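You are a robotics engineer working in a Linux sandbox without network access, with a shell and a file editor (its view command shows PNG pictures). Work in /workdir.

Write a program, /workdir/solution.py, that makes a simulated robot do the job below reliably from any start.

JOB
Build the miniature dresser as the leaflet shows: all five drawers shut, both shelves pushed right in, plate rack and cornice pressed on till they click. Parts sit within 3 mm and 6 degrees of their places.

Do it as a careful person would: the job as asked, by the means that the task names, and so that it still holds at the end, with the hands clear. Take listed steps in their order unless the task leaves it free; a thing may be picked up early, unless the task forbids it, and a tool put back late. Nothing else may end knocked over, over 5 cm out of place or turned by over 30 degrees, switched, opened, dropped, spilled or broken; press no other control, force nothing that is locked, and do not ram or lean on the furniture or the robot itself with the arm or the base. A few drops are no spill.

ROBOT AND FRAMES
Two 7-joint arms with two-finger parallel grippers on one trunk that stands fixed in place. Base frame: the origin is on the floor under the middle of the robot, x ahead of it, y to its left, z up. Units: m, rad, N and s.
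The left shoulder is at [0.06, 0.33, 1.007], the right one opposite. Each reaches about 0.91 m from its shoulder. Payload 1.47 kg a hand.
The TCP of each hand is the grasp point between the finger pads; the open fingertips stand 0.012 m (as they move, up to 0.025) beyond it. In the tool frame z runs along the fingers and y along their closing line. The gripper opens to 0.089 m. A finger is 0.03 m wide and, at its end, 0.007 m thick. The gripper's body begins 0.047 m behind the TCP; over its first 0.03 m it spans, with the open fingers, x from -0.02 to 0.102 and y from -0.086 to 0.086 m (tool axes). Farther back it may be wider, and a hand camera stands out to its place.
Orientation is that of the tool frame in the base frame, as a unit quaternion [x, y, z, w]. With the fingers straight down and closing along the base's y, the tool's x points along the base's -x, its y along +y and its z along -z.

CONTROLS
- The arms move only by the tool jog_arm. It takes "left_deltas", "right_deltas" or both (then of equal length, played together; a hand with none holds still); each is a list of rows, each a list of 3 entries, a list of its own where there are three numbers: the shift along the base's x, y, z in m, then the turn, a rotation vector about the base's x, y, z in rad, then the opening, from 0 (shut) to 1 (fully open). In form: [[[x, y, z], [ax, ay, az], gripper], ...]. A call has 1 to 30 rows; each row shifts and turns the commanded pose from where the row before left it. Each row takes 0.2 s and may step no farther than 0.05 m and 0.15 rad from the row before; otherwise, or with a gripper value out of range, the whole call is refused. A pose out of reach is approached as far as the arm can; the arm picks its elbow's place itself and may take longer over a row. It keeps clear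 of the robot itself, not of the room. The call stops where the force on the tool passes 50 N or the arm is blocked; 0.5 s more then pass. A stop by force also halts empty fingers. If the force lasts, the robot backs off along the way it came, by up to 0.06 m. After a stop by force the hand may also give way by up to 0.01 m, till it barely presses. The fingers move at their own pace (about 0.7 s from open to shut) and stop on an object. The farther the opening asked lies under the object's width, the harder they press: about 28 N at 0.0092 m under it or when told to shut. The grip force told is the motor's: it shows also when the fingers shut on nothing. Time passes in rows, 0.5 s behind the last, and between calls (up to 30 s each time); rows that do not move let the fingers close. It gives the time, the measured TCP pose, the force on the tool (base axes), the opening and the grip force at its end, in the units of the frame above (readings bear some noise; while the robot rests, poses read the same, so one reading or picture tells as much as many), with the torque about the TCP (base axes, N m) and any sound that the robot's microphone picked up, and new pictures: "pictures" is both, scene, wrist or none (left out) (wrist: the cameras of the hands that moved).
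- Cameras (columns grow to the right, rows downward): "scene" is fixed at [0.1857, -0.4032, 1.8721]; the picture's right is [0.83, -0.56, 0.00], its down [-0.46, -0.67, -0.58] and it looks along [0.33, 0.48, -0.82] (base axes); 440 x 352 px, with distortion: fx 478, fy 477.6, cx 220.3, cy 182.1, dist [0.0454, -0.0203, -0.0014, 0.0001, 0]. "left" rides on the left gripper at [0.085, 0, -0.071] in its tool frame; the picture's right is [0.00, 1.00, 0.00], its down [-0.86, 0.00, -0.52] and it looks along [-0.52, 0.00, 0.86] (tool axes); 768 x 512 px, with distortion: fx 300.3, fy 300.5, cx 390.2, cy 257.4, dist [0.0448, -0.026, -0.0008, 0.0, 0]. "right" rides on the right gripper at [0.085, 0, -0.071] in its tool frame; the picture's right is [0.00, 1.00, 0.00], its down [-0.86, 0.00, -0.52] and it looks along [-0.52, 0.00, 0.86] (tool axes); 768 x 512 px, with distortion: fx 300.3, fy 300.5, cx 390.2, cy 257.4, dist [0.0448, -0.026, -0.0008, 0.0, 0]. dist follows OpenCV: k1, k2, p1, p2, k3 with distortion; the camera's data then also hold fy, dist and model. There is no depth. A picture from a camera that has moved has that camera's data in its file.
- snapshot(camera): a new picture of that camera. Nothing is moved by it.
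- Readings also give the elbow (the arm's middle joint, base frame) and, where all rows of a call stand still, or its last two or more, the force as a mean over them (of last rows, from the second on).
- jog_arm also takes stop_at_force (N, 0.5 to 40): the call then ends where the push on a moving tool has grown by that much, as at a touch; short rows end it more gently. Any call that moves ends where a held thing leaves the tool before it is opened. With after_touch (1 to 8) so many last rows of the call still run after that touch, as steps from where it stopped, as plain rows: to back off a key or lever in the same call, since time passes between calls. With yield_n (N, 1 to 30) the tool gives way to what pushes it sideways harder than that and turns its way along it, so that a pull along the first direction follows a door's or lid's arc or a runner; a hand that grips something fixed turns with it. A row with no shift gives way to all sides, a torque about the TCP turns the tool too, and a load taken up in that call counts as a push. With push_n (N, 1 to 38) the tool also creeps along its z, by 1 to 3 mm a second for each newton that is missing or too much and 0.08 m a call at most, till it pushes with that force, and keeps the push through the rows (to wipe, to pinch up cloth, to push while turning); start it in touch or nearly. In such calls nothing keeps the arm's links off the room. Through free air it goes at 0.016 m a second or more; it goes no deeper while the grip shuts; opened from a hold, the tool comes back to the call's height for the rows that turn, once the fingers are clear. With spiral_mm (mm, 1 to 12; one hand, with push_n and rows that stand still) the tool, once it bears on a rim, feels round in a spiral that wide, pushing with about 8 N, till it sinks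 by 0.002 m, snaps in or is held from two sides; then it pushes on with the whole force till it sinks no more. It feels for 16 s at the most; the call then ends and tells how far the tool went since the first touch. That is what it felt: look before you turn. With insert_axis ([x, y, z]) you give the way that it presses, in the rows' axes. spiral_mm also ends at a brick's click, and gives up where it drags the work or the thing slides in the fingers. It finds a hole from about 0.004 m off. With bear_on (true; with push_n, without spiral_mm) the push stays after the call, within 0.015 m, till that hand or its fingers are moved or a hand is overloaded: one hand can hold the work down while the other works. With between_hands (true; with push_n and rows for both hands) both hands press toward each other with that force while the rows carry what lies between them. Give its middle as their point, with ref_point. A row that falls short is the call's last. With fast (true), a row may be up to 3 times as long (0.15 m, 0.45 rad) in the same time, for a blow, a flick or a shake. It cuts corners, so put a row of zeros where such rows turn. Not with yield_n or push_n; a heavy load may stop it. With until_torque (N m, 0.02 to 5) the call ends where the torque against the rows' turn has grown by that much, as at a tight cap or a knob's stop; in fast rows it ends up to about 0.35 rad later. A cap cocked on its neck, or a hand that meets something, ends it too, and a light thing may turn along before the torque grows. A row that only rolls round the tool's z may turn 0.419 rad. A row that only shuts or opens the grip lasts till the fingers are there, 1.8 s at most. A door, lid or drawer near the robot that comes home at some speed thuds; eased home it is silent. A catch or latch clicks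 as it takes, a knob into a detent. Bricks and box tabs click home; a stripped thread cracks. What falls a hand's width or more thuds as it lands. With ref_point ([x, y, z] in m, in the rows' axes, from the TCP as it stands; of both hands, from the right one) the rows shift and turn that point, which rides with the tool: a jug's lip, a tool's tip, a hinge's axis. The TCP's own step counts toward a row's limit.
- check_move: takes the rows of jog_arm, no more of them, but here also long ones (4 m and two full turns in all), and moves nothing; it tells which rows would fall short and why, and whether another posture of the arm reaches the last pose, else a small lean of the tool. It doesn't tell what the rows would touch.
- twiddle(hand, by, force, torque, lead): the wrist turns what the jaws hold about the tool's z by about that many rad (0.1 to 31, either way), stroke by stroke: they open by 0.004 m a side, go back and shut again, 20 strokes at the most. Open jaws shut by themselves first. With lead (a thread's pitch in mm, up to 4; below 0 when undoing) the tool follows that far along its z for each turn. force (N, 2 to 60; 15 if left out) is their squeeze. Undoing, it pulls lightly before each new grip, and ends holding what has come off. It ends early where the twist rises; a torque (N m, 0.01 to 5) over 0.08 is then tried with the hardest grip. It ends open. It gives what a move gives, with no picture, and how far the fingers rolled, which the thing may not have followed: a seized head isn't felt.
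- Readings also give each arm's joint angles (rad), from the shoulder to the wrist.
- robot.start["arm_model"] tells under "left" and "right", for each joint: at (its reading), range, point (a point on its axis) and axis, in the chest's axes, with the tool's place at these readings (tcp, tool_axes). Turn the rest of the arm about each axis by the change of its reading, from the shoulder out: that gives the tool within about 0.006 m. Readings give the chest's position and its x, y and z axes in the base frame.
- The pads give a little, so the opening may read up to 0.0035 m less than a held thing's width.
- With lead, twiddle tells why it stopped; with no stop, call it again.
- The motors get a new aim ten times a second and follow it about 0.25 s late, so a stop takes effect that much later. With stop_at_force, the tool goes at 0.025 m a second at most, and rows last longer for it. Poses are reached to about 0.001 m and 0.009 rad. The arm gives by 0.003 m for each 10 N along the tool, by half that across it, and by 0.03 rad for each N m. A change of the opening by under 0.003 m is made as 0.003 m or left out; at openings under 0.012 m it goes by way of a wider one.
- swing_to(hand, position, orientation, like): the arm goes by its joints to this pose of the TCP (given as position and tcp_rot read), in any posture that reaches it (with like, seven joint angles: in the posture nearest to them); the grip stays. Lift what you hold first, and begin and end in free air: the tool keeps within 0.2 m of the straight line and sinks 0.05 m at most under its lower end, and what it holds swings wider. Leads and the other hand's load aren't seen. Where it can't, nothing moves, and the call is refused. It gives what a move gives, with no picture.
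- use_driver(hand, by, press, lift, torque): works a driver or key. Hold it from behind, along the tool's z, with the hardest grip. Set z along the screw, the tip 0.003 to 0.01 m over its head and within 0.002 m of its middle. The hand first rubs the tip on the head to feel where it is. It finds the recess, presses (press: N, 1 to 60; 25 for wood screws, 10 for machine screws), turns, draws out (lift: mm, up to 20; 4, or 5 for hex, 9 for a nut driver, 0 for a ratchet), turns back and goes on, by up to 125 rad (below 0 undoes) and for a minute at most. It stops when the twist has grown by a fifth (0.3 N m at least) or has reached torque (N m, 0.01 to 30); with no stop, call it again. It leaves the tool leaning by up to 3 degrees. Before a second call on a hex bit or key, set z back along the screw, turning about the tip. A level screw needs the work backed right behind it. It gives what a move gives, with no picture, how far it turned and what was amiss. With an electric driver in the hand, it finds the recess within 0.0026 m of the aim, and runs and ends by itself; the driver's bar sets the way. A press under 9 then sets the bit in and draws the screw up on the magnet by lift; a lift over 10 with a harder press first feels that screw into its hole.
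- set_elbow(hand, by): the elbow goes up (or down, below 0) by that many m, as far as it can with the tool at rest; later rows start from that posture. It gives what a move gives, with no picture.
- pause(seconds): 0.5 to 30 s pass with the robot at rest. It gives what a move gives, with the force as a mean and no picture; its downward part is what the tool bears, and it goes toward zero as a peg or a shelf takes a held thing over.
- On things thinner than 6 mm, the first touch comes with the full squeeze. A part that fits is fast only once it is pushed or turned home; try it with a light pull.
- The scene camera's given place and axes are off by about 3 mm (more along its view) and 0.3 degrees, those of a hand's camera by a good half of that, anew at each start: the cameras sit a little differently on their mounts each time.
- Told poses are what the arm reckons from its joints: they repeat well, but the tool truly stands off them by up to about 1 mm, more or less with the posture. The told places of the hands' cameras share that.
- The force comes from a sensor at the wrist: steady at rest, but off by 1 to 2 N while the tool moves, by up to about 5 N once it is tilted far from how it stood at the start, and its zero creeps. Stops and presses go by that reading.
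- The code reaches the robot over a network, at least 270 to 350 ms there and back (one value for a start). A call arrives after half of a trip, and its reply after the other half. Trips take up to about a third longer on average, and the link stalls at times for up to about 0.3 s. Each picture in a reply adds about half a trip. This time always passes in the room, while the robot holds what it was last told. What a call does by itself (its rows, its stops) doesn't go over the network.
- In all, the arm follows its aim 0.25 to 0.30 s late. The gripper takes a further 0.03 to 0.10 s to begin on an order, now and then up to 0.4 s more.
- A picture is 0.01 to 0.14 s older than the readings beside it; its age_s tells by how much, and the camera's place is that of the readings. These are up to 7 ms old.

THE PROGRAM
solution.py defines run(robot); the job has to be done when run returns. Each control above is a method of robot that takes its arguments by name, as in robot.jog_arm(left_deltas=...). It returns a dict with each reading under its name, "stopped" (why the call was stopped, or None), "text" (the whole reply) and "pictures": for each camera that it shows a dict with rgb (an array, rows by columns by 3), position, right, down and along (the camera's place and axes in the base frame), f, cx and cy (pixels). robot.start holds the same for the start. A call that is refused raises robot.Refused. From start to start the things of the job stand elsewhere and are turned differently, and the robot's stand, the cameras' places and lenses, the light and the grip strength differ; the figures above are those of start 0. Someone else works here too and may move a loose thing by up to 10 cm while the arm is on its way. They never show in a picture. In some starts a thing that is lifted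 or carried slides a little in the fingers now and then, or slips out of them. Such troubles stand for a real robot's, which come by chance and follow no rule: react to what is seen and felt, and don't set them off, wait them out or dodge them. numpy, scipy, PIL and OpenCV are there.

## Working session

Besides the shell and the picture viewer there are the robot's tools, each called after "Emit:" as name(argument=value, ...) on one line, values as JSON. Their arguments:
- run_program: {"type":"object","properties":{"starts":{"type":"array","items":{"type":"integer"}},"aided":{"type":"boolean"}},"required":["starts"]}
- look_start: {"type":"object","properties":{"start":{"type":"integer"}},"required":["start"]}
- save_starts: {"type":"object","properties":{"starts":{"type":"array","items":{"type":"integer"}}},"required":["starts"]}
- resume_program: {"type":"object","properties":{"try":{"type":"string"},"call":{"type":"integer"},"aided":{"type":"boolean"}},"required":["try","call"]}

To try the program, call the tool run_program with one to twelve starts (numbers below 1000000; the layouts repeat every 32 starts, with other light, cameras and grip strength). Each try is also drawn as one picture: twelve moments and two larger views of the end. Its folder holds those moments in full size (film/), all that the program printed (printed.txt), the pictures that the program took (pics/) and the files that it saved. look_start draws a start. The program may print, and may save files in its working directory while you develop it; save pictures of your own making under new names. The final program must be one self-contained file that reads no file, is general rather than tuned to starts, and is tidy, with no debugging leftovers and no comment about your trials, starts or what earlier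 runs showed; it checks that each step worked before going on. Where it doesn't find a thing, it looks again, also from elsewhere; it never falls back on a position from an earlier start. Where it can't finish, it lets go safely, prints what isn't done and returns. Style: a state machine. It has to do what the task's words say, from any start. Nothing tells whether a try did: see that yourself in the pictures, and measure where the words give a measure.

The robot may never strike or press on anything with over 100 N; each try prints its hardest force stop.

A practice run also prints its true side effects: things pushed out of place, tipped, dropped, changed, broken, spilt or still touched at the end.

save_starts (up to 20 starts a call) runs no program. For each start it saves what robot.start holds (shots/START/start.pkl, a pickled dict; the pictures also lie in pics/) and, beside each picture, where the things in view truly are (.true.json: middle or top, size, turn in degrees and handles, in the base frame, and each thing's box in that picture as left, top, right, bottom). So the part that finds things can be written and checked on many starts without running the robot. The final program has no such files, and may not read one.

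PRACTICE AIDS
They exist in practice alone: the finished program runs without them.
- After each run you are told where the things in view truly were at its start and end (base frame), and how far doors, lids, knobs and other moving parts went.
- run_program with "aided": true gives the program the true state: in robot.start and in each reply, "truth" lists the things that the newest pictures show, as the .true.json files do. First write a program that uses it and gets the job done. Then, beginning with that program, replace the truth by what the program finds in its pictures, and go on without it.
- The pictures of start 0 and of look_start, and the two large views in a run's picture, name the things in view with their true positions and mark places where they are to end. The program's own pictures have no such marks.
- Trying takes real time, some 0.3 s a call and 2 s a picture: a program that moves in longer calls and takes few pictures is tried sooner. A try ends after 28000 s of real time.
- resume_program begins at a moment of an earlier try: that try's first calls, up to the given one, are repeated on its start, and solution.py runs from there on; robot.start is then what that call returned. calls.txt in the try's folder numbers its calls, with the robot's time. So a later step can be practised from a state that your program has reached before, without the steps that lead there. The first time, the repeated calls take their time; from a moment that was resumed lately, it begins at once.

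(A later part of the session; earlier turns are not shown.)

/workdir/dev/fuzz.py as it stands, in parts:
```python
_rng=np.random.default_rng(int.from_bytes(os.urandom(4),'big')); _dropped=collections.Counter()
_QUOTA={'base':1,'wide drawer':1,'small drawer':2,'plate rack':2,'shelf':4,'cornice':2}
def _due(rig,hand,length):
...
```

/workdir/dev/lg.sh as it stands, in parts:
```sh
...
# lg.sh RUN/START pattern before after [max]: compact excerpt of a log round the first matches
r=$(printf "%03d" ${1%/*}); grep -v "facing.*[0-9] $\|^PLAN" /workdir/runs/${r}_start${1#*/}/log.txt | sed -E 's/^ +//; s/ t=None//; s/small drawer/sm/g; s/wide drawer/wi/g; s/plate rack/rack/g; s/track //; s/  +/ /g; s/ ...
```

```bash
cd /workdir; for s in 49 85; do echo == $s; grep -E "move |TROUBLE|found|FUZZ|touch 7|LOSE" runs/031_start$s/log.txt | sed -E 's/^ +//; s/  +/ /g; s/small drawer/sm/g' | cut -c1-150 | uniq | awk -v s=$s 'BEGIN{n=0} {L[n++]=$0} END{a=(s==49)?n-48:n-42; for(i=a;i<a+26;i++) print L[i]}'; done; echo == 55; grep -E "move |TROUBLE|found|FUZZ" runs/031_start55/log.txt | sed -E 's/^ +//; s/  +/ /g; s/small drawer/sm/g' | cut -c1-150 | grep -A14 "FUZZ drop cornice" | head -30
```

```text
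== 49
found [('sm', '(0.911 0.436 0.739 y52 t0)', 260)]
move sm NONE
LOSE sm (0.926 0.425 0.731 y52 t0) v 94
found [('sm', '(0.912 0.436 0.739 y52 t0)', 260)]
move sm NONE
LOSE sm (0.926 0.425 0.731 y52 t0) v 96
found [('sm', '(0.911 0.436 0.739 y52 t0)', 260)]
move sm NONE
LOSE sm (0.926 0.425 0.731 y52 t0) v 98
found [('sm', '(0.912 0.437 0.739 y52 t0)', 260)]
move sm NONE
LOSE sm (0.926 0.425 0.731 y52 t0) v 100
found [('sm', '(0.912 0.436 0.739 y52 t0)', 260)]
move sm NONE
LOSE sm (0.926 0.425 0.731 y52 t0) v 102
found [('sm', '(0.912 0.436 0.739 y52 t0)', 260)]
move sm NONE
LOSE sm (0.926 0.425 0.731 y52 t0) v 104
found [('sm', '(0.912 0.437 0.739 y52 t0)', 260)]
move sm NONE
LOSE sm (0.926 0.425 0.731 y52 t0) v 106
found [('sm', '(0.911 0.436 0.739 y52 t0)', 260)]
move sm NONE
LOSE sm (0.926 0.425 0.731 y52 t0) v 108
found [('sm', '(0.912 0.437 0.739 y52 t0)', 260)]
move sm NONE
== 85
move wide drawer l c3.0 pick - g[-0. -4. 33.] o68 slot left 21 o74
move sm l c8.6 pick 0,37,4.71,3.14 g[ 0. -2. 30.] o53 slot left 21 o53
move sm l c4.2 pick - g[-0. -2. 30.] o47 slot left 21 o47
FUZZ drop sm (0.748 0.291 0.786 y100 t4) call 334
LOSE sm (0.766 0.295 0.779 y100 t4) v 68
TROUBLE the sm has slipped out of the left hand call 336 v 68
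found [('sm', '(0.761 0.288 0.749 y0 t90)', 130)]
move sm l c7.0 pick 0,37,4.97,3.14 g[ 0. -4. 30.] o53 slot left 21 o53
move sm l c3.7 pick - g[-0. -5. 30.] o47 slot left 21 o47
FUZZ drop sm (0.610 0.322 0.802 y-144 t0) call 354
LOSE sm (0.599 0.336 0.794 y-144 t0) v 72
TROUBLE the sm has slipped out of the left hand call 356 v 72
found [('sm', '(0.598 0.336 0.739 y-144 t0)', 325)]
move sm l c6.1 pick 0,37,4.71,3.14 g[ 0. -2. 30.] o53 slot left 21 o53
move sm l c3.8 pick - g[-0. -2. 30.] o47 slot left 21 o47
move sm l c7.7 pick 0,37,4.71,3.14 g[ 0. -2. 30.] o53 slot left 21 o53
move sm l c3.9 pick - g[-0. -3. 30.] o47 slot left 21 o53
move sm l c9.3 pick 2,16,3.14,0 g[15. -7. 8.] o32 slot left 21 o26
move sm l c4.1 pick - g[15. -7. 8.] o26 slot left 21 o26
TROUBLE the robot refused a move (it found no way there; nothing moved) call 464 v 94
move cornice NONE
move base l c0.6 pick 1,51,4.97,0 g[-3. 0. 79.] o67 table (0.620 0.280 0.730 y-135 t0) o67
move base l c0.0 pick - g[-2. -0. 79.] o61 table (0.620 0.280 0.730 y-135 t0) o67
FUZZ drop base (0.619 0.281 0.806 y-135 t0) call 524
LOSE base (0.620 0.280 0.771 y-135 t0) v 106
TROUBLE the base has slipped out of the left hand call 526 v 106
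== 55
FUZZ drop cornice (0.623 0.077 0.952 y-135 t1) call 814
TROUBLE the cornice has slipped out of the left hand call 816 v 174
found []
found []
found []
found []
move base r c2.7 pick 1,28,4.19,0 g[ 4. 10. 169.] o44 table (0.605 0.120 0.731 y-125 t0) o44
move base r c0.1 pick - g[ 4. 10. 169.] o38 table (0.605 0.120 0.731 y-125 t0) o44
FUZZ drop base (0.614 0.034 0.854 y-125 t1) call 907
TROUBLE the base has slipped out of the right hand call 909 v 205
found [('cornice', '(0.522 0.207 0.740 y-124 t180)', 360)]
found [('base', '(0.514 0.116 0.758 y-122 t90)', 360)]
move base r c4.0 pick 1,28,3.14,3.14 g[ 51. 10. 154.] o44 table (0.620 0.060 0.731 y-125 t0) o44
move base r c0.2 pick - g[ 59. 9. 156.] o38 table (0.620 0.060 0.731 y-125 t0) o44
TROUBLE the right arm was stopped (stopped in row 4 (right hand): the force on the tool changed by as much as was asked; the commanded ) call 955 v 21
```

```bash
cd /workdir; cat dev/build.sh; wc -l src/*.py; diff -rq src /tmp/src_031; cat src/85_handle.py
```

```text
#!/bin/bash
# build.sh [extra files...] : concatenates the sources into solution.py
cd /workdir; cat src/*.py "$@" > solution.py; python3 -m py_compile solution.py && wc -l solution.py
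   113 src/10_math.py
   114 src/20_shape.py
    76 src/25_blocks.py
   225 src/30_fit.py
   164 src/35_find.py
   104 src/40_arm.py
    48 src/45_hand.py
   199 src/48_parts.py
   150 src/60_rig.py
   145 src/65_plan.py
   195 src/70_work.py
   329 src/75_see.py
   469 src/80_choose.py
   371 src/85_handle.py
   220 src/90_run.py
  2922 total


# ---------------------------------------------------------------- handling parts

GUARD, BEAR, PRESS, FIRM_PRESS = 14, 9, 26, 35
# How far the arm gives for each newton, and how much of that it gives outward when it presses down.
GIVE, OUTWARD = 0.55 * MM, 0.3
# How far aside of its way a part is led in at each attempt. A drawer also goes in a little high, to clear the rail under it.
ATTEMPTS, OVER_RAIL = np.array([0, 0, 0.8, -0.8]) * MM, 1.1 * MM


class Handler(Chooser):
    """Carries out the chosen moves, and checks each by sight and by feel.

    A step that finds things lying otherwise than believed does nothing more and returns False, to be chosen anew.
    """

    def __init__(self, robot):
        super().__init__(robot)
        self.ways_out, self.bearing, self.clicked = {}, {}, set()

    def enter(self, hand, T, way_out):
        """Moves gently into a tight place, and notes the way out of it and the opening for that."""
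        self.ways_out[hand] = way_out, hand.asked
        self.jog(hand, [T], 0.005, stop_at_force=GUARD)

    def relax(self, hand):
        """Takes the strain off an arm that presses on something."""
        for _ in range(2):
            if not near(hand.aim, hand.T, 1.5, 1):
                self.jog(hand, [hand.T], 0.006)

    def leave(self, hand):
        self.bearing.pop(hand, None)
        if hand in self.ways_out:
            self.relax(hand)
            way_out, opening = self.ways_out.pop(hand)
            if opening > hand.asked and not self.load(hand):
                self.rig.grip(hand, opening)
            self.jog(hand, way_out, 0.008)

    def close(self, hand, least, most, name):
        """Closes the fingers, which must then hold something of such a width."""
        self.rig.grip(hand, 0)
        if not max(least - 3 * MM, least / 2) < hand.width < most + 3 * MM:
            raise Trouble(f"the {hand.name} hand didn't get hold of the {name}")

    def let_go(self, hand, part, opening):
        self.relax(hand)
        part.T, part.hand, part.tries, part.needs = self.where(part), None, 0, Blocks()
        self.ways_out[hand] = [hand.T @ shift(z=-BACK)], opening
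        self.leave(hand)

    def bear(self, hand, force):
        """Presses down step by step, keeping the tool over its spot, until it reads this force or something clicks."""
        spot, clicks = hand.T[:3, 3], self.rig.clicks
        down = OUTWARD * unit((hand.arm.shoulder - spot) * (1, 1, 0)) - EZ
        for _ in range(8):
            missing, aside = force - hand.force[2], (spot - hand.T[:3, 3]) * (1, 1, 0)
            if (missing < 2 and np.linalg.norm(aside) < 1.2 * MM) or spot[2] - hand.T[2, 3] > 0.014 or self.rig.clicks > clicks:
                break
            self.jog(hand, [moved(hand.aim, aside + down * GIVE * min(missing, 11))], 0.003)

    def keep_down(self):
        """Has a hand that holds the dresser bear on it; any stop of the other hand takes its push off."""
        for hand, force in self.bearing.items():
            self.bear(hand, force)

    def refresh(self, part, view):
        """Fits a lying part and its neighbours to a view. Tells whether the part is nearly as it was believed."""
        believed = part.T
        self.notice(view, [part])
        if not self.follow(part, view):
            self.ghosts.append(part)
            self.lose(part)
            raise Trouble(f"the {part.kind.name} isn't where it was")
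        self.settle(part)
        for other in self.others(part):
            close = not other.hand and other.kind.bulk.at(other.T).distance(apply(part.T, part.shape.corners())).min() < 0.05
            if close and view.shows(apply(other.T, other.shape.corners()), [part]).mean() > 0.6 and self.track(other, view):
                self.settle(other)
        return near(believed, part.T, 6, 6)

    def inspect(self, part, view):
        """Fits a held part to a view. Tells whether it is nearly as it was believed."""
        believed = part.T
        self.notice(view)
        if not self.follow(part, view):
            raise Trouble(f"the {part.kind.name} doesn't show in the {part.hand} hand")
        return near(believed, part.T, 4, 5)

    def study(self, part):
        """Takes a close, low look at a lying part, from one end or the other."""
        side = heading(part.T[:, 1] + part.T[:, 2]) / DEG + (30, 150, -60)[part.looks % 3]
        part.looks += 1
        distance = 0.14 + part.shape.half.max()
        view = self.look(apply(part.T, part.shape.corners()), sights(side, 30, distance) + sights(side + 180, 30, distance), [part])
        if view:
            self.refresh(part, view)

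    def take(self, part, pick):
        """Grips a lying part and lifts it."""
        hand, believed = pick.hand, part.T
        self.begin(hand, pick.way, pick.opening)
        part.failed_grips.append(pick.slant)
        in_place = self.refresh(part, self.snap(hand))
        if not in_place or (part.facing < DECIDED and part.looks < 3):
            part.failed_grips.pop()
            if in_place:
                self.study(part)
            return False
        approach, tool, *carried = (part.T @ inv(believed) @ T for T in pick.tools)
        others = self.room + self.blocks_of([part])
        if hand_room(others, np.array([tool, tool, blend(approach, tool, 0.5)]), np.array([pick.width, pick.opening, pick.opening])).min() < 0.3 * MM:
            return False
        self.jog(hand, [approach, blend(approach, tool, 0.4)], 0.01)
        self.enter(hand, moved(tool, -EZ * pick.sink), [approach])
        self.close(hand, pick.grip.width, pick.width, part.kind.name)
        part.old_places.append(part.T)
        part.T, part.hand, part.pinched, part.tries = inv(pick.grip.T), hand.name, pick.grip.width, 0
        self.ways_out[hand] = carried[-1:], pick.opening
        self.jog(hand, carried, 0.006)
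        del self.ways_out[hand]
        self.rig.grip(hand, 0)
        self.check(hand)
        self.inspect(part, self.snap(hand))
        part.failed_grips.pop()
        return True

    def hand_over(self, part, move):
        giver, taker, meeting = move.pick.hand, move.drop.hand, move.meeting
        self.travel(giver, meeting.giving)
        believed = part.T
        if not self.inspect(part, self.snap(giver)):
            return False
        self.begin(taker, meeting.taking, move.opening)
        self.check(giver)
        self.inspect(part, self.snap(taker))
        if not near(believed, part.T, 7, 7):
            return False
        tool = self.where(part) @ move.drop.grip.T
        self.jog(taker, [tool @ shift(z=-BACK), tool @ shift(z=-0.6 * BACK)], 0.01)
        self.enter(taker, tool, [tool @ shift(z=-BACK)])
        self.close(taker, move.width, move.width, part.kind.name)
        del self.ways_out[taker]
        self.ways_out[giver] = [giver.T @ shift(z=-BACK)], part.pinched + WIDER[1]
        part.T, part.hand, part.pinched = inv(move.drop.grip.T), taker.name, move.width
        self.leave(giver)
        self.check(taker)
        self.inspect(part, self.snap(taker))
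        return True

    def set_down(self, part, drop):
        hand, (hover, T) = drop.hand, drop.aim.poses
        self.travel(hand, drop.way)
        if not self.inspect(part, self.snap(hand)) or self.gone:
            return False
        self.jog(hand, [hover @ inv(part.T), moved(T, EZ * 0.012) @ inv(part.T)], 0.01)
        self.enter(hand, moved(T, -EZ * 0.7 * MM) @ inv(part.T), [hover @ inv(part.T)])
        self.let_go(hand, part, drop.opening)
        self.refresh(part, self.snap(hand))
        return True

    def put_down(self, part):
        """Lets go of a held part just over the table, however it then lies."""
        hand = self.holder(part)
        for _ in range(4):
            way = self.dump(part)
            with contextlib.suppress(Blocked):
                if way:
                    self.travel(hand, way)
                break
        lowest = min(apply(self.where(part), part.kind.corners)[:, 2].min(), hand.T[2, 3] - tip(0) - 2 * MM)
        self.touch(hand, moved(hand.T, EZ * (self.bench.T[2, 3] + 1 * MM - lowest)), 6, 0.005)
        self.let_go(hand, part, part.pinched + WIDER[1])
        self.lose(part)

    def dislodge(self, part):
        """Shoves a part that no hand can take to where one may, and has it looked for anew."""
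        believed, shove = part.T, self.arrive(lambda: min(self.shoves(part), key=lambda option: option.cost, default=None))
        if shove and self.refresh(part, self.snap(shove.hand)):
            hover, start, end, _, _ = (moved(T, (part.T - believed)[:3, 3] * (1, 1, 0)) for T in shove.tools)
            self.shoved.append(round(shove.azimuth % 360 / 45))
            self.enter(shove.hand, start, [hover])
            self.touch(shove.hand, end, 7, 0.004)
            self.ways_out[shove.hand] = [moved(shove.hand.T, (T - shove.tools[2])[:3, 3]) for T in shove.tools[3:]], 0.0
            self.leave(shove.hand)
        self.lose(part)

    def slot_sights(self, slot, sides=(-40, 40), slope=25):
        ahead = heading(self.dresser.T[:, 1]) / DEG
        return [sight for side in sides for sight in sights(ahead + side, slope, 0.16 + slot.kind.shape.half[0], 20)]

    def watch(self, hand, part, drop):
        """Brings a hand to where it sees a part go into its slot. Tells whether it did."""
        slot = drop.aim.slot
        points = np.vstack([apply(self.dresser.T @ slot.out(out), slot.nose) for out in (STAND_OFF[slot.kind] * MM, slot.free + 2 * MM)])
        return bool(self.arrive(lambda: self.vantage(hand, points, self.slot_sights(slot), [part], self.taken_by(drop),
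                                                     hand_shape(drop.width).at(drop.tools[1]))))

    def spot_dresser(self, view):
        if not self.dresser or not self.track(self.dresser, view, may_tilt=False):
            if self.dresser:
                self.lose(self.dresser)
            raise Trouble("the dresser isn't where it was")

    def close_in(self, touch):
        """Brings the fingertips to just before a spot on the dresser. Gives the tool's pose at that spot."""
        self.spot_dresser(self.snap(touch.hand))
        if not near(touch.frame, self.dresser.T, 9, 5):
            self.settle(self.dresser)
            raise Trouble("the dresser has moved")
        hover, start, end = (self.dresser.T @ inv(touch.frame) @ T for T in touch.tools)
        self.enter(touch.hand, start, [start, hover])
        return end

    def lay_on(self, touch):
        """Brings a hand onto the dresser's top, and grips that if the touch has a width."""
        self.jog(touch.hand, [self.close_in(touch)], 0.004, stop_at_force=GUARD)
        if touch.width:
            self.close(touch.hand, touch.width, touch.width, "dresser")

    def hold_down(self, slot, work):
        """Has the other hand hold the dresser, so that it neither slides nor tips. Tells whether it does."""
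        brace = self.arrive(lambda: self.brace(slot, work))
        if brace:
            self.lay_on(brace)
            self.bearing[brace.hand] = brace.hand.force[2] + (BEAR / 2 if brace.width else BEAR)
            self.keep_down()
        return bool(brace)

    def measure(self, part, watcher=None):
        """Fits a held part and the dresser together in new pictures.

        A part that is pressed on hides the dresser from its own hand's camera, and a shelf is half hidden from the watcher's.
        So the watcher's view is tied to the other by the one that both show well.
        """
        hand, dresser = self.holder(part), self.dresser
        views = [self.snap(hand)]
        self.check(hand)
        self.inspect(part, views[0])
        view = watcher and self.snap(watcher)
        if view and part.kind in (RACK, CORNICE) and self.tie(view, part):
            self.spot_dresser(view)
            views.append(view)
        else:
            self.spot_dresser(views[0])
            if view and self.tie(view, dresser) and self.track(part, view):
                views.append(view)
        self.weigh_facing(part, views[1:])
        refine([part, dresser], views, [self.leeway(part, 1.5, 1.5), self.leeway(dresser, 1, 1)], self.parts, wobble=0.6 * MM)

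    def tool_for(self, part, slot, out, aside=0.0):
        """The tool's pose that puts a held part so far out of its slot, and so far over or behind its way."""
        return self.dresser.T @ moved(slot.out(out), np.cross(EX, slot.way) * aside) @ inv(part.T)

    def line_up(self, part, slot, watcher):
        for _ in range(5):
            T = self.tool_for(part, slot, STAND_OFF[slot.kind] * MM)
            if not near(T, self.holder(part).T, 60, 12):
                break
            self.jog(self.holder(part), [T], 0.006)
            self.measure(part, watcher)
            _, aside, angle = self.misfit(part, slot)
            if aside < 1.5 * MM and angle < 1.2 * DEG:
                return
        raise Trouble(f"the {slot.name} can't be lined up")

    def lead_in(self, part, drop, watcher, aside):
        """Leads a part that is lined up into its slot. Tells whether it went in; if not, it is drawn back."""
        hand, slot = drop.hand, drop.aim.slot
        self.ways_out[hand] = [self.tool_for(part, slot, STAND_OFF[slot.kind] * MM)], drop.opening
        self.jog(hand, [self.tool_for(part, slot, slot.free + 3 * MM, aside)], 0.003)
        self.touch(hand, self.tool_for(part, slot, slot.free - 5 * MM, aside), 10 if self.bearing else 6)
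        self.keep_down()
        self.measure(part, watcher)
        out, off, angle = self.misfit(part, slot)
        went_in = out < slot.free - 2.5 * MM and off < 3 * MM and angle < 5 * DEG
        if went_in and not slot.pressed:
            if self.touch(hand, moved(hand.aim, self.dresser.T[:3, :3] @ slot.way * (out - drop.aim.left)), GUARD, 0.003):
                self.keep_down()
                self.measure(part, watcher)
                went_in = self.misfit(part, slot)[0] < drop.aim.left + 7 * MM
        if not went_in:
            self.leave(hand)
        return went_in

    def mount(self, part, drop):
        """Brings a held part into its slot and lets it go, while the other hand holds the dresser or watches."""
        hand, slot, helper = drop.hand, drop.aim.slot, self.rig.other(drop.hand)
        self.travel(hand, drop.way)
        drop.way = self.planner(hand, skip=[part]).best(drop.tools, hand.q) or drop.way
        watcher = helper if slot.pressed and self.watch(helper, part, drop) else None
        self.measure(part, watcher)
        if self.gone or not near(self.tool_for(part, slot, STAND_OFF[slot.kind] * MM), drop.tools[1], 8, 5):
            return False
        braced = not slot.pressed and self.hold_down(slot, drop)
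        if slot.kind is SHELF and (braced or self.watch(helper, part, drop)):
            watcher = helper
        clicks = self.rig.clicks
        for aside in ATTEMPTS + OVER_RAIL * (part.kind in DRAWERS):
            self.line_up(part, slot, watcher)
            try:
                if self.lead_in(part, drop, watcher, aside):
                    break
            except Trouble:
                if part not in self.parts:
                    self.fit(slot, slot.free / 2)
                raise
        else:
            part.facing = 0
            raise Trouble(f"the {slot.name} doesn't go in")
        if slot.pressed:
            self.press(hand, slot, PRESS, clicks)
        self.parts.remove(part)
        self.fit(slot, drop.aim.left)
        self.let_go(hand, part, drop.opening)
        self.leave(helper)
        self.settle(self.dresser)
        return True

    def press(self, hand, slot, force, clicks):
        """Presses a part on until there have been more than so many clicks, with this force at most."""
        if self.rig.clicks == clicks:
            self.bear(hand, hand.force[2] + force)
        if self.rig.clicks > clicks:
            self.clicked.add(slot)

    def press_again(self, slot):
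        """Presses with the fingertips on top, where they can't slide down as a grip may."""
        touch = self.arrive(lambda: self.on_top(self.hands, gripping=False))
        if not touch:
            raise Trouble(f"the {slot.name} can't be reached for a press")
        clicks = self.rig.clicks
        self.lay_on(touch)
        self.press(touch.hand, slot, FIRM_PRESS, clicks)
        self.leave(touch.hand)

    def push_home(self, slot, braced):
        push = self.arrive(lambda: self.push(slot, self.hands))
        if not push:
            raise Trouble(f"the {slot.name} can't be reached for a push")
        if braced:
            self.hold_down(slot, push)
        self.touch(push.hand, moved(self.close_in(push), self.dresser.T[:3, :3] @ slot.way * (2 + 2 * braced) * MM), GUARD, 0.003)
        self.fit(slot, 0.0)
        self.leave(push.hand)
        self.leave(self.rig.other(push.hand))

    def gauge(self, slot, view):
        """How far out of its slot a view shows a part, or None if it doesn't show there."""
        rest = Part(assembled({other: out for other, out in self.fitted.items() if other is not slot}), self.dresser.T)
        others, outs = [rest, *self.others(self.dresser)], np.arange(-1 * MM, slot.free, 1.5 * MM)
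        trials = [Part(slot.kind, rest.T @ slot.out(out)) for out in outs]
        part = trials[np.argmax([support(trial, [view], others, 1.5) for trial in trials] - np.abs(outs - self.fitted[slot]))]
        play = spread(np.where(slot.way != 0, 2, 0.3), (0.5, 1, 0.3) if slot.pressed else (0.5, 0.3, 1))
        refine([part, rest], [view], [play, self.leeway(self.dresser, 1, 1)], others)
        votes = colour_votes(part, view, others)
        if rating(part, [view], others) < SEEN or votes.sum() < 0:
            return None
        return ((apply(slot.seat, slot.nose) - apply(inv(rest.T) @ part.T, slot.nose)) @ slot.way).max()

    def view_slot(self, slot, sides):
        """A picture of a slot; of the cornice a level one, as it hides its seam from above."""
        ways = self.slot_sights(slot, sides, 0 if slot.kind is CORNICE else 25)
        view = self.look(apply(self.dresser.T @ slot.seat, slot.kind.shape.corners()), ways, [self.dresser])
        if not view:
            raise Trouble(f"the {slot.name} can't be looked at")
        self.notice(view, [self.dresser])
        self.spot_dresser(view)
        return view
```

```bash
cd /workdir; cat src/90_run.py
```

```text
# ---------------------------------------------------------------- the state machine

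State = enum.Enum("State", "ORIENT SURVEY PLAN FETCH DELIVER SEAT CHECK REVIEW RECOVER GIVE_UP DONE")
# How far out of its slot a part may show: at a first look, at most, and once it has clicked.
HOME, NEARLY_HOME, LATCHED = 1.3 * MM, 2.2 * MM, 3.5 * MM


class Builder(Handler):
    """Each state is a method that does one step and gives the next state. Any trouble leads to RECOVER."""

    def __init__(self, robot):
        super().__init__(robot)
        self.part = self.slot = None
        self.searches, self.setbacks, self.reviewed = 0, 0, False
        self.steps, self.pushes = collections.Counter(), collections.Counter()

    def run(self):
        state = State.ORIENT
        while state is not State.DONE:
            self.steps[self.slot] += 1
            if self.steps[self.slot] > 90:
                state = State.GIVE_UP
            try:
                following = getattr(self, "on_" + state.name.lower())()
                self.setbacks *= state in (State.PLAN, State.RECOVER)
                state = following
            except Trouble as trouble:
                print(f"{state.name}: {trouble}")
                state = State.DONE if state is State.GIVE_UP else State.RECOVER

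    def on_orient(self):
        """Finds the table; if the first pictures don't show it, from a little aside."""
        if self.find_table(self.rig.robot.start["pictures"]):
            return State.SURVEY
        for step in (0.04, -0.08, 0.04):
            for hand in self.hands:
                self.jog(hand, [moved(hand.T, (0.02, step, 0))])
            pictures = {}
            for camera in ("scene", "left", "right"):
                self.rig.call("snapshot", camera=camera)
                pictures.update(self.rig.reply["pictures"])
            if self.find_table(pictures):
                return State.SURVEY
        return State.GIVE_UP

    def on_survey(self):
        """Looks for the missing parts: first where they were last, then all over the table."""
        if self.gone:
            self.searches = min(self.searches, 2)
            self.look_around(self.gone.pop())
        else:
            self.searches += 1
            self.survey((0, 35, -35)[(self.searches - 1) % 3])
        return State.PLAN

    def on_plan(self):
        """Turns to the leaflet's next slot, once everything is found and nothing is in hand.

        A part that no search finds may lean on the dresser or be hidden by it, so that is moved away before giving up.
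        """
        self.slot = slot = next((slot for slot in SLOTS if slot not in self.done), None)
        self.part = next((part for part in self.parts if part.hand), None)
        if not any(self.missing(kind) for kind in KIT):
            self.searches, self.gone, self.hideout = 0, [], None
        elif self.gone or self.searches < 3:
            return State.SURVEY
        if not self.dresser:
            return State.GIVE_UP
        if slot is None:
            return State.REVIEW
        if self.part:
            return State.DELIVER
        if slot in self.fitted:
            return State.CHECK if self.stands() else State.FETCH
        if any(part.kind is slot.kind for part in self.parts):
            return State.FETCH
        self.hideout = self.dresser.T if self.hideout is None else self.hideout
        return State.FETCH if gap(self.hideout, self.dresser.T)[0] < 0.05 else State.GIVE_UP

    def aims_for(self, part, site):
        """The aims that would finish with a part for now, or none if it only has to be put aside."""
        if part is self.dresser:
            return [] if self.blockers(ZONE.at(site)) else [self.table_aim(site)]
        ready = np.array_equal(site, self.dresser.T) and not set(self.blockers(ZONE.at(site))) - {part}
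        wanted = part.kind is self.slot.kind and self.slot not in self.fitted
        return self.slot_aims(self.slot) if ready and wanted and part.tries < 11 else []

    def move_for(self, part, site):
        """The best move of a part: to its aim, if need be by way of the other hand, else to a free place."""
        holds, aims = self.holds(part), self.aims_for(part, site)
        if not holds:
            return None
        move = aims and self.direct(part, holds, aims)
        if aims and not move and (part.kind not in DRAWERS or len(part.old_places) > 2):
            move = self.relayed(part, holds, aims)
        if move:
            return move
        if aims and part is not self.dresser and not self.reachable_slot(part, aims):
            self.bad_sites.append(self.dresser.T)
        spots = self.spot_aims(part, site)
        moves = itertools.chain((self.direct(part, holds, [aim]) for aim in spots[:40]), (self.relayed(part, holds, [aim]) for aim in spots[:6]))
        return next(filter(None, moves), None)

    def reachable_slot(self, part, aims):
        drops = self.drops(part, aims, part.kind.grips)
        return any(self.reachable(hand, drops, [part]) for hand in self.hands)

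    def on_fetch(self):
        """Takes up what is in the way, or the dresser if it has to move, or the part for the slot."""
        site = self.site()
        wanted = [part for part in self.parts if part.kind is self.slot.kind]
        wanted.sort(key=lambda part: gap(part.T, site)[0] + 0.1 * len(part.failed_grips) - part.T[2, 2])
        crowd = list(dict.fromkeys(part for needy in self.parts for part in self.blockers(needy.needs) if part is not needy))
        parts = crowd or self.blockers(ZONE.at(site)) or (np.array_equal(site, self.dresser.T) and wanted) or [self.dresser]
        for self.part in parts:
            move = self.move_for(self.part, site)
            if move:
                return State.DELIVER if self.take(self.part, move.pick) else State.PLAN
        if not self.clear_way_to(parts[0]):
            self.dislodge(parts[0])
        return State.PLAN

    def on_deliver(self):
        """Takes the held part one step on: to the other hand, onto the table or into its slot.

        After many tries it is set down to be taken afresh, and in the end put down just anyhow.
        """
        part = self.part
        part.tries += 1
        self.check(self.holder(part))
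        move = part.tries < 20 and self.move_for(part, self.site())
        if not move:
            self.put_down(part)
        elif move.meeting:
            self.hand_over(part, move)
        elif not move.drop.aim.slot:
            if self.set_down(part, move.drop) and part is self.dresser and self.hideout is not None:
                self.gone.append(self.hideout[:3, 3])
        elif self.mount(part, move.drop):
            return State.SEAT if part.kind in DRAWERS else State.CHECK
        return State.PLAN

    def on_seat(self):
        slot = self.slot
        self.pushes[slot] += 1
        if self.pushes[slot] > 7:
            return State.GIVE_UP
        if slot.pressed:
            self.press_again(slot)
        else:
            self.push_home(slot, slot.kind is SHELF or self.pushes[slot] > 2)
        return State.CHECK

    def on_check(self):
        """A part counts as in place when it shows right home. One that is to click must have done so, or withstood firm presses."""
        slot = self.slot
        for sides in ((-40, 40), (0,)):
            view = self.view_slot(slot, sides)
            out = self.gauge(slot, view)
            if out is not None:
                break
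        if slot in self.clicked and (out is None or out < LATCHED or self.pushes[slot] > 1):
            out = 0.0
        self.fit(slot, out)
        if out is None:
            self.gone.append((self.dresser.T @ slot.out(slot.free))[:3, 3])
            raise Trouble(f"the {slot.name} isn't in its place")
        silent = slot.pressed and slot not in self.clicked and self.pushes[slot] < 2
        if silent or out > (NEARLY_HOME if self.reviewed or self.pushes[slot] > 1 else HOME):
            return State.SEAT
        for other in [other for other in self.fitted if other not in self.done]:
            if other is slot or (self.reviewed and not other.pressed and (self.gauge(other, view) or 1) < HOME):
                self.fit(other, 0.0)
                self.done.add(other)
        for memory in (self.ghosts, *(hand.shunned for hand in self.hands)):
            memory.clear()
        return State.PLAN

    def on_review(self):
        """Has every slot checked once more, and then clears the hands."""
        if not self.reviewed:
            self.reviewed = True
            self.done.clear()
            return State.PLAN
        for hand in self.hands:
            self.park(hand)
        print("The dresser is built.")
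        return State.DONE

    def on_recover(self):
        """Backs the hands out of tight places; after several troubles in a row, well away."""
        self.setbacks += 1
        for part in self.parts:
            part.tries += 2 * bool(part.hand)
        for hand in reversed(list(self.ways_out)):
            self.leave(hand)
        for hand in self.parking if self.setbacks > 2 else ():
            if hand.T[2, 3] < TABLE_TOP + 0.25:
                self.jog(hand, [moved(hand.T, EZ * 0.03)], 0.008)
            with contextlib.suppress(Blocked):
                self.park(hand)
        return State.PLAN if self.bench else State.GIVE_UP

    def on_give_up(self):
        print("Not done:", ", ".join(slot.name for slot in SLOTS if slot not in self.done) or "clearing the hands")
        for hand in reversed(list(self.ways_out)):
            with contextlib.suppress(Trouble):
                self.leave(hand)
        for hand in self.parking:
            with contextlib.suppress(Trouble):
                if self.load(hand):
                    self.put_down(self.load(hand))
                self.park(hand)
        return State.DONE


def run(robot):
    Builder(robot).run()
```

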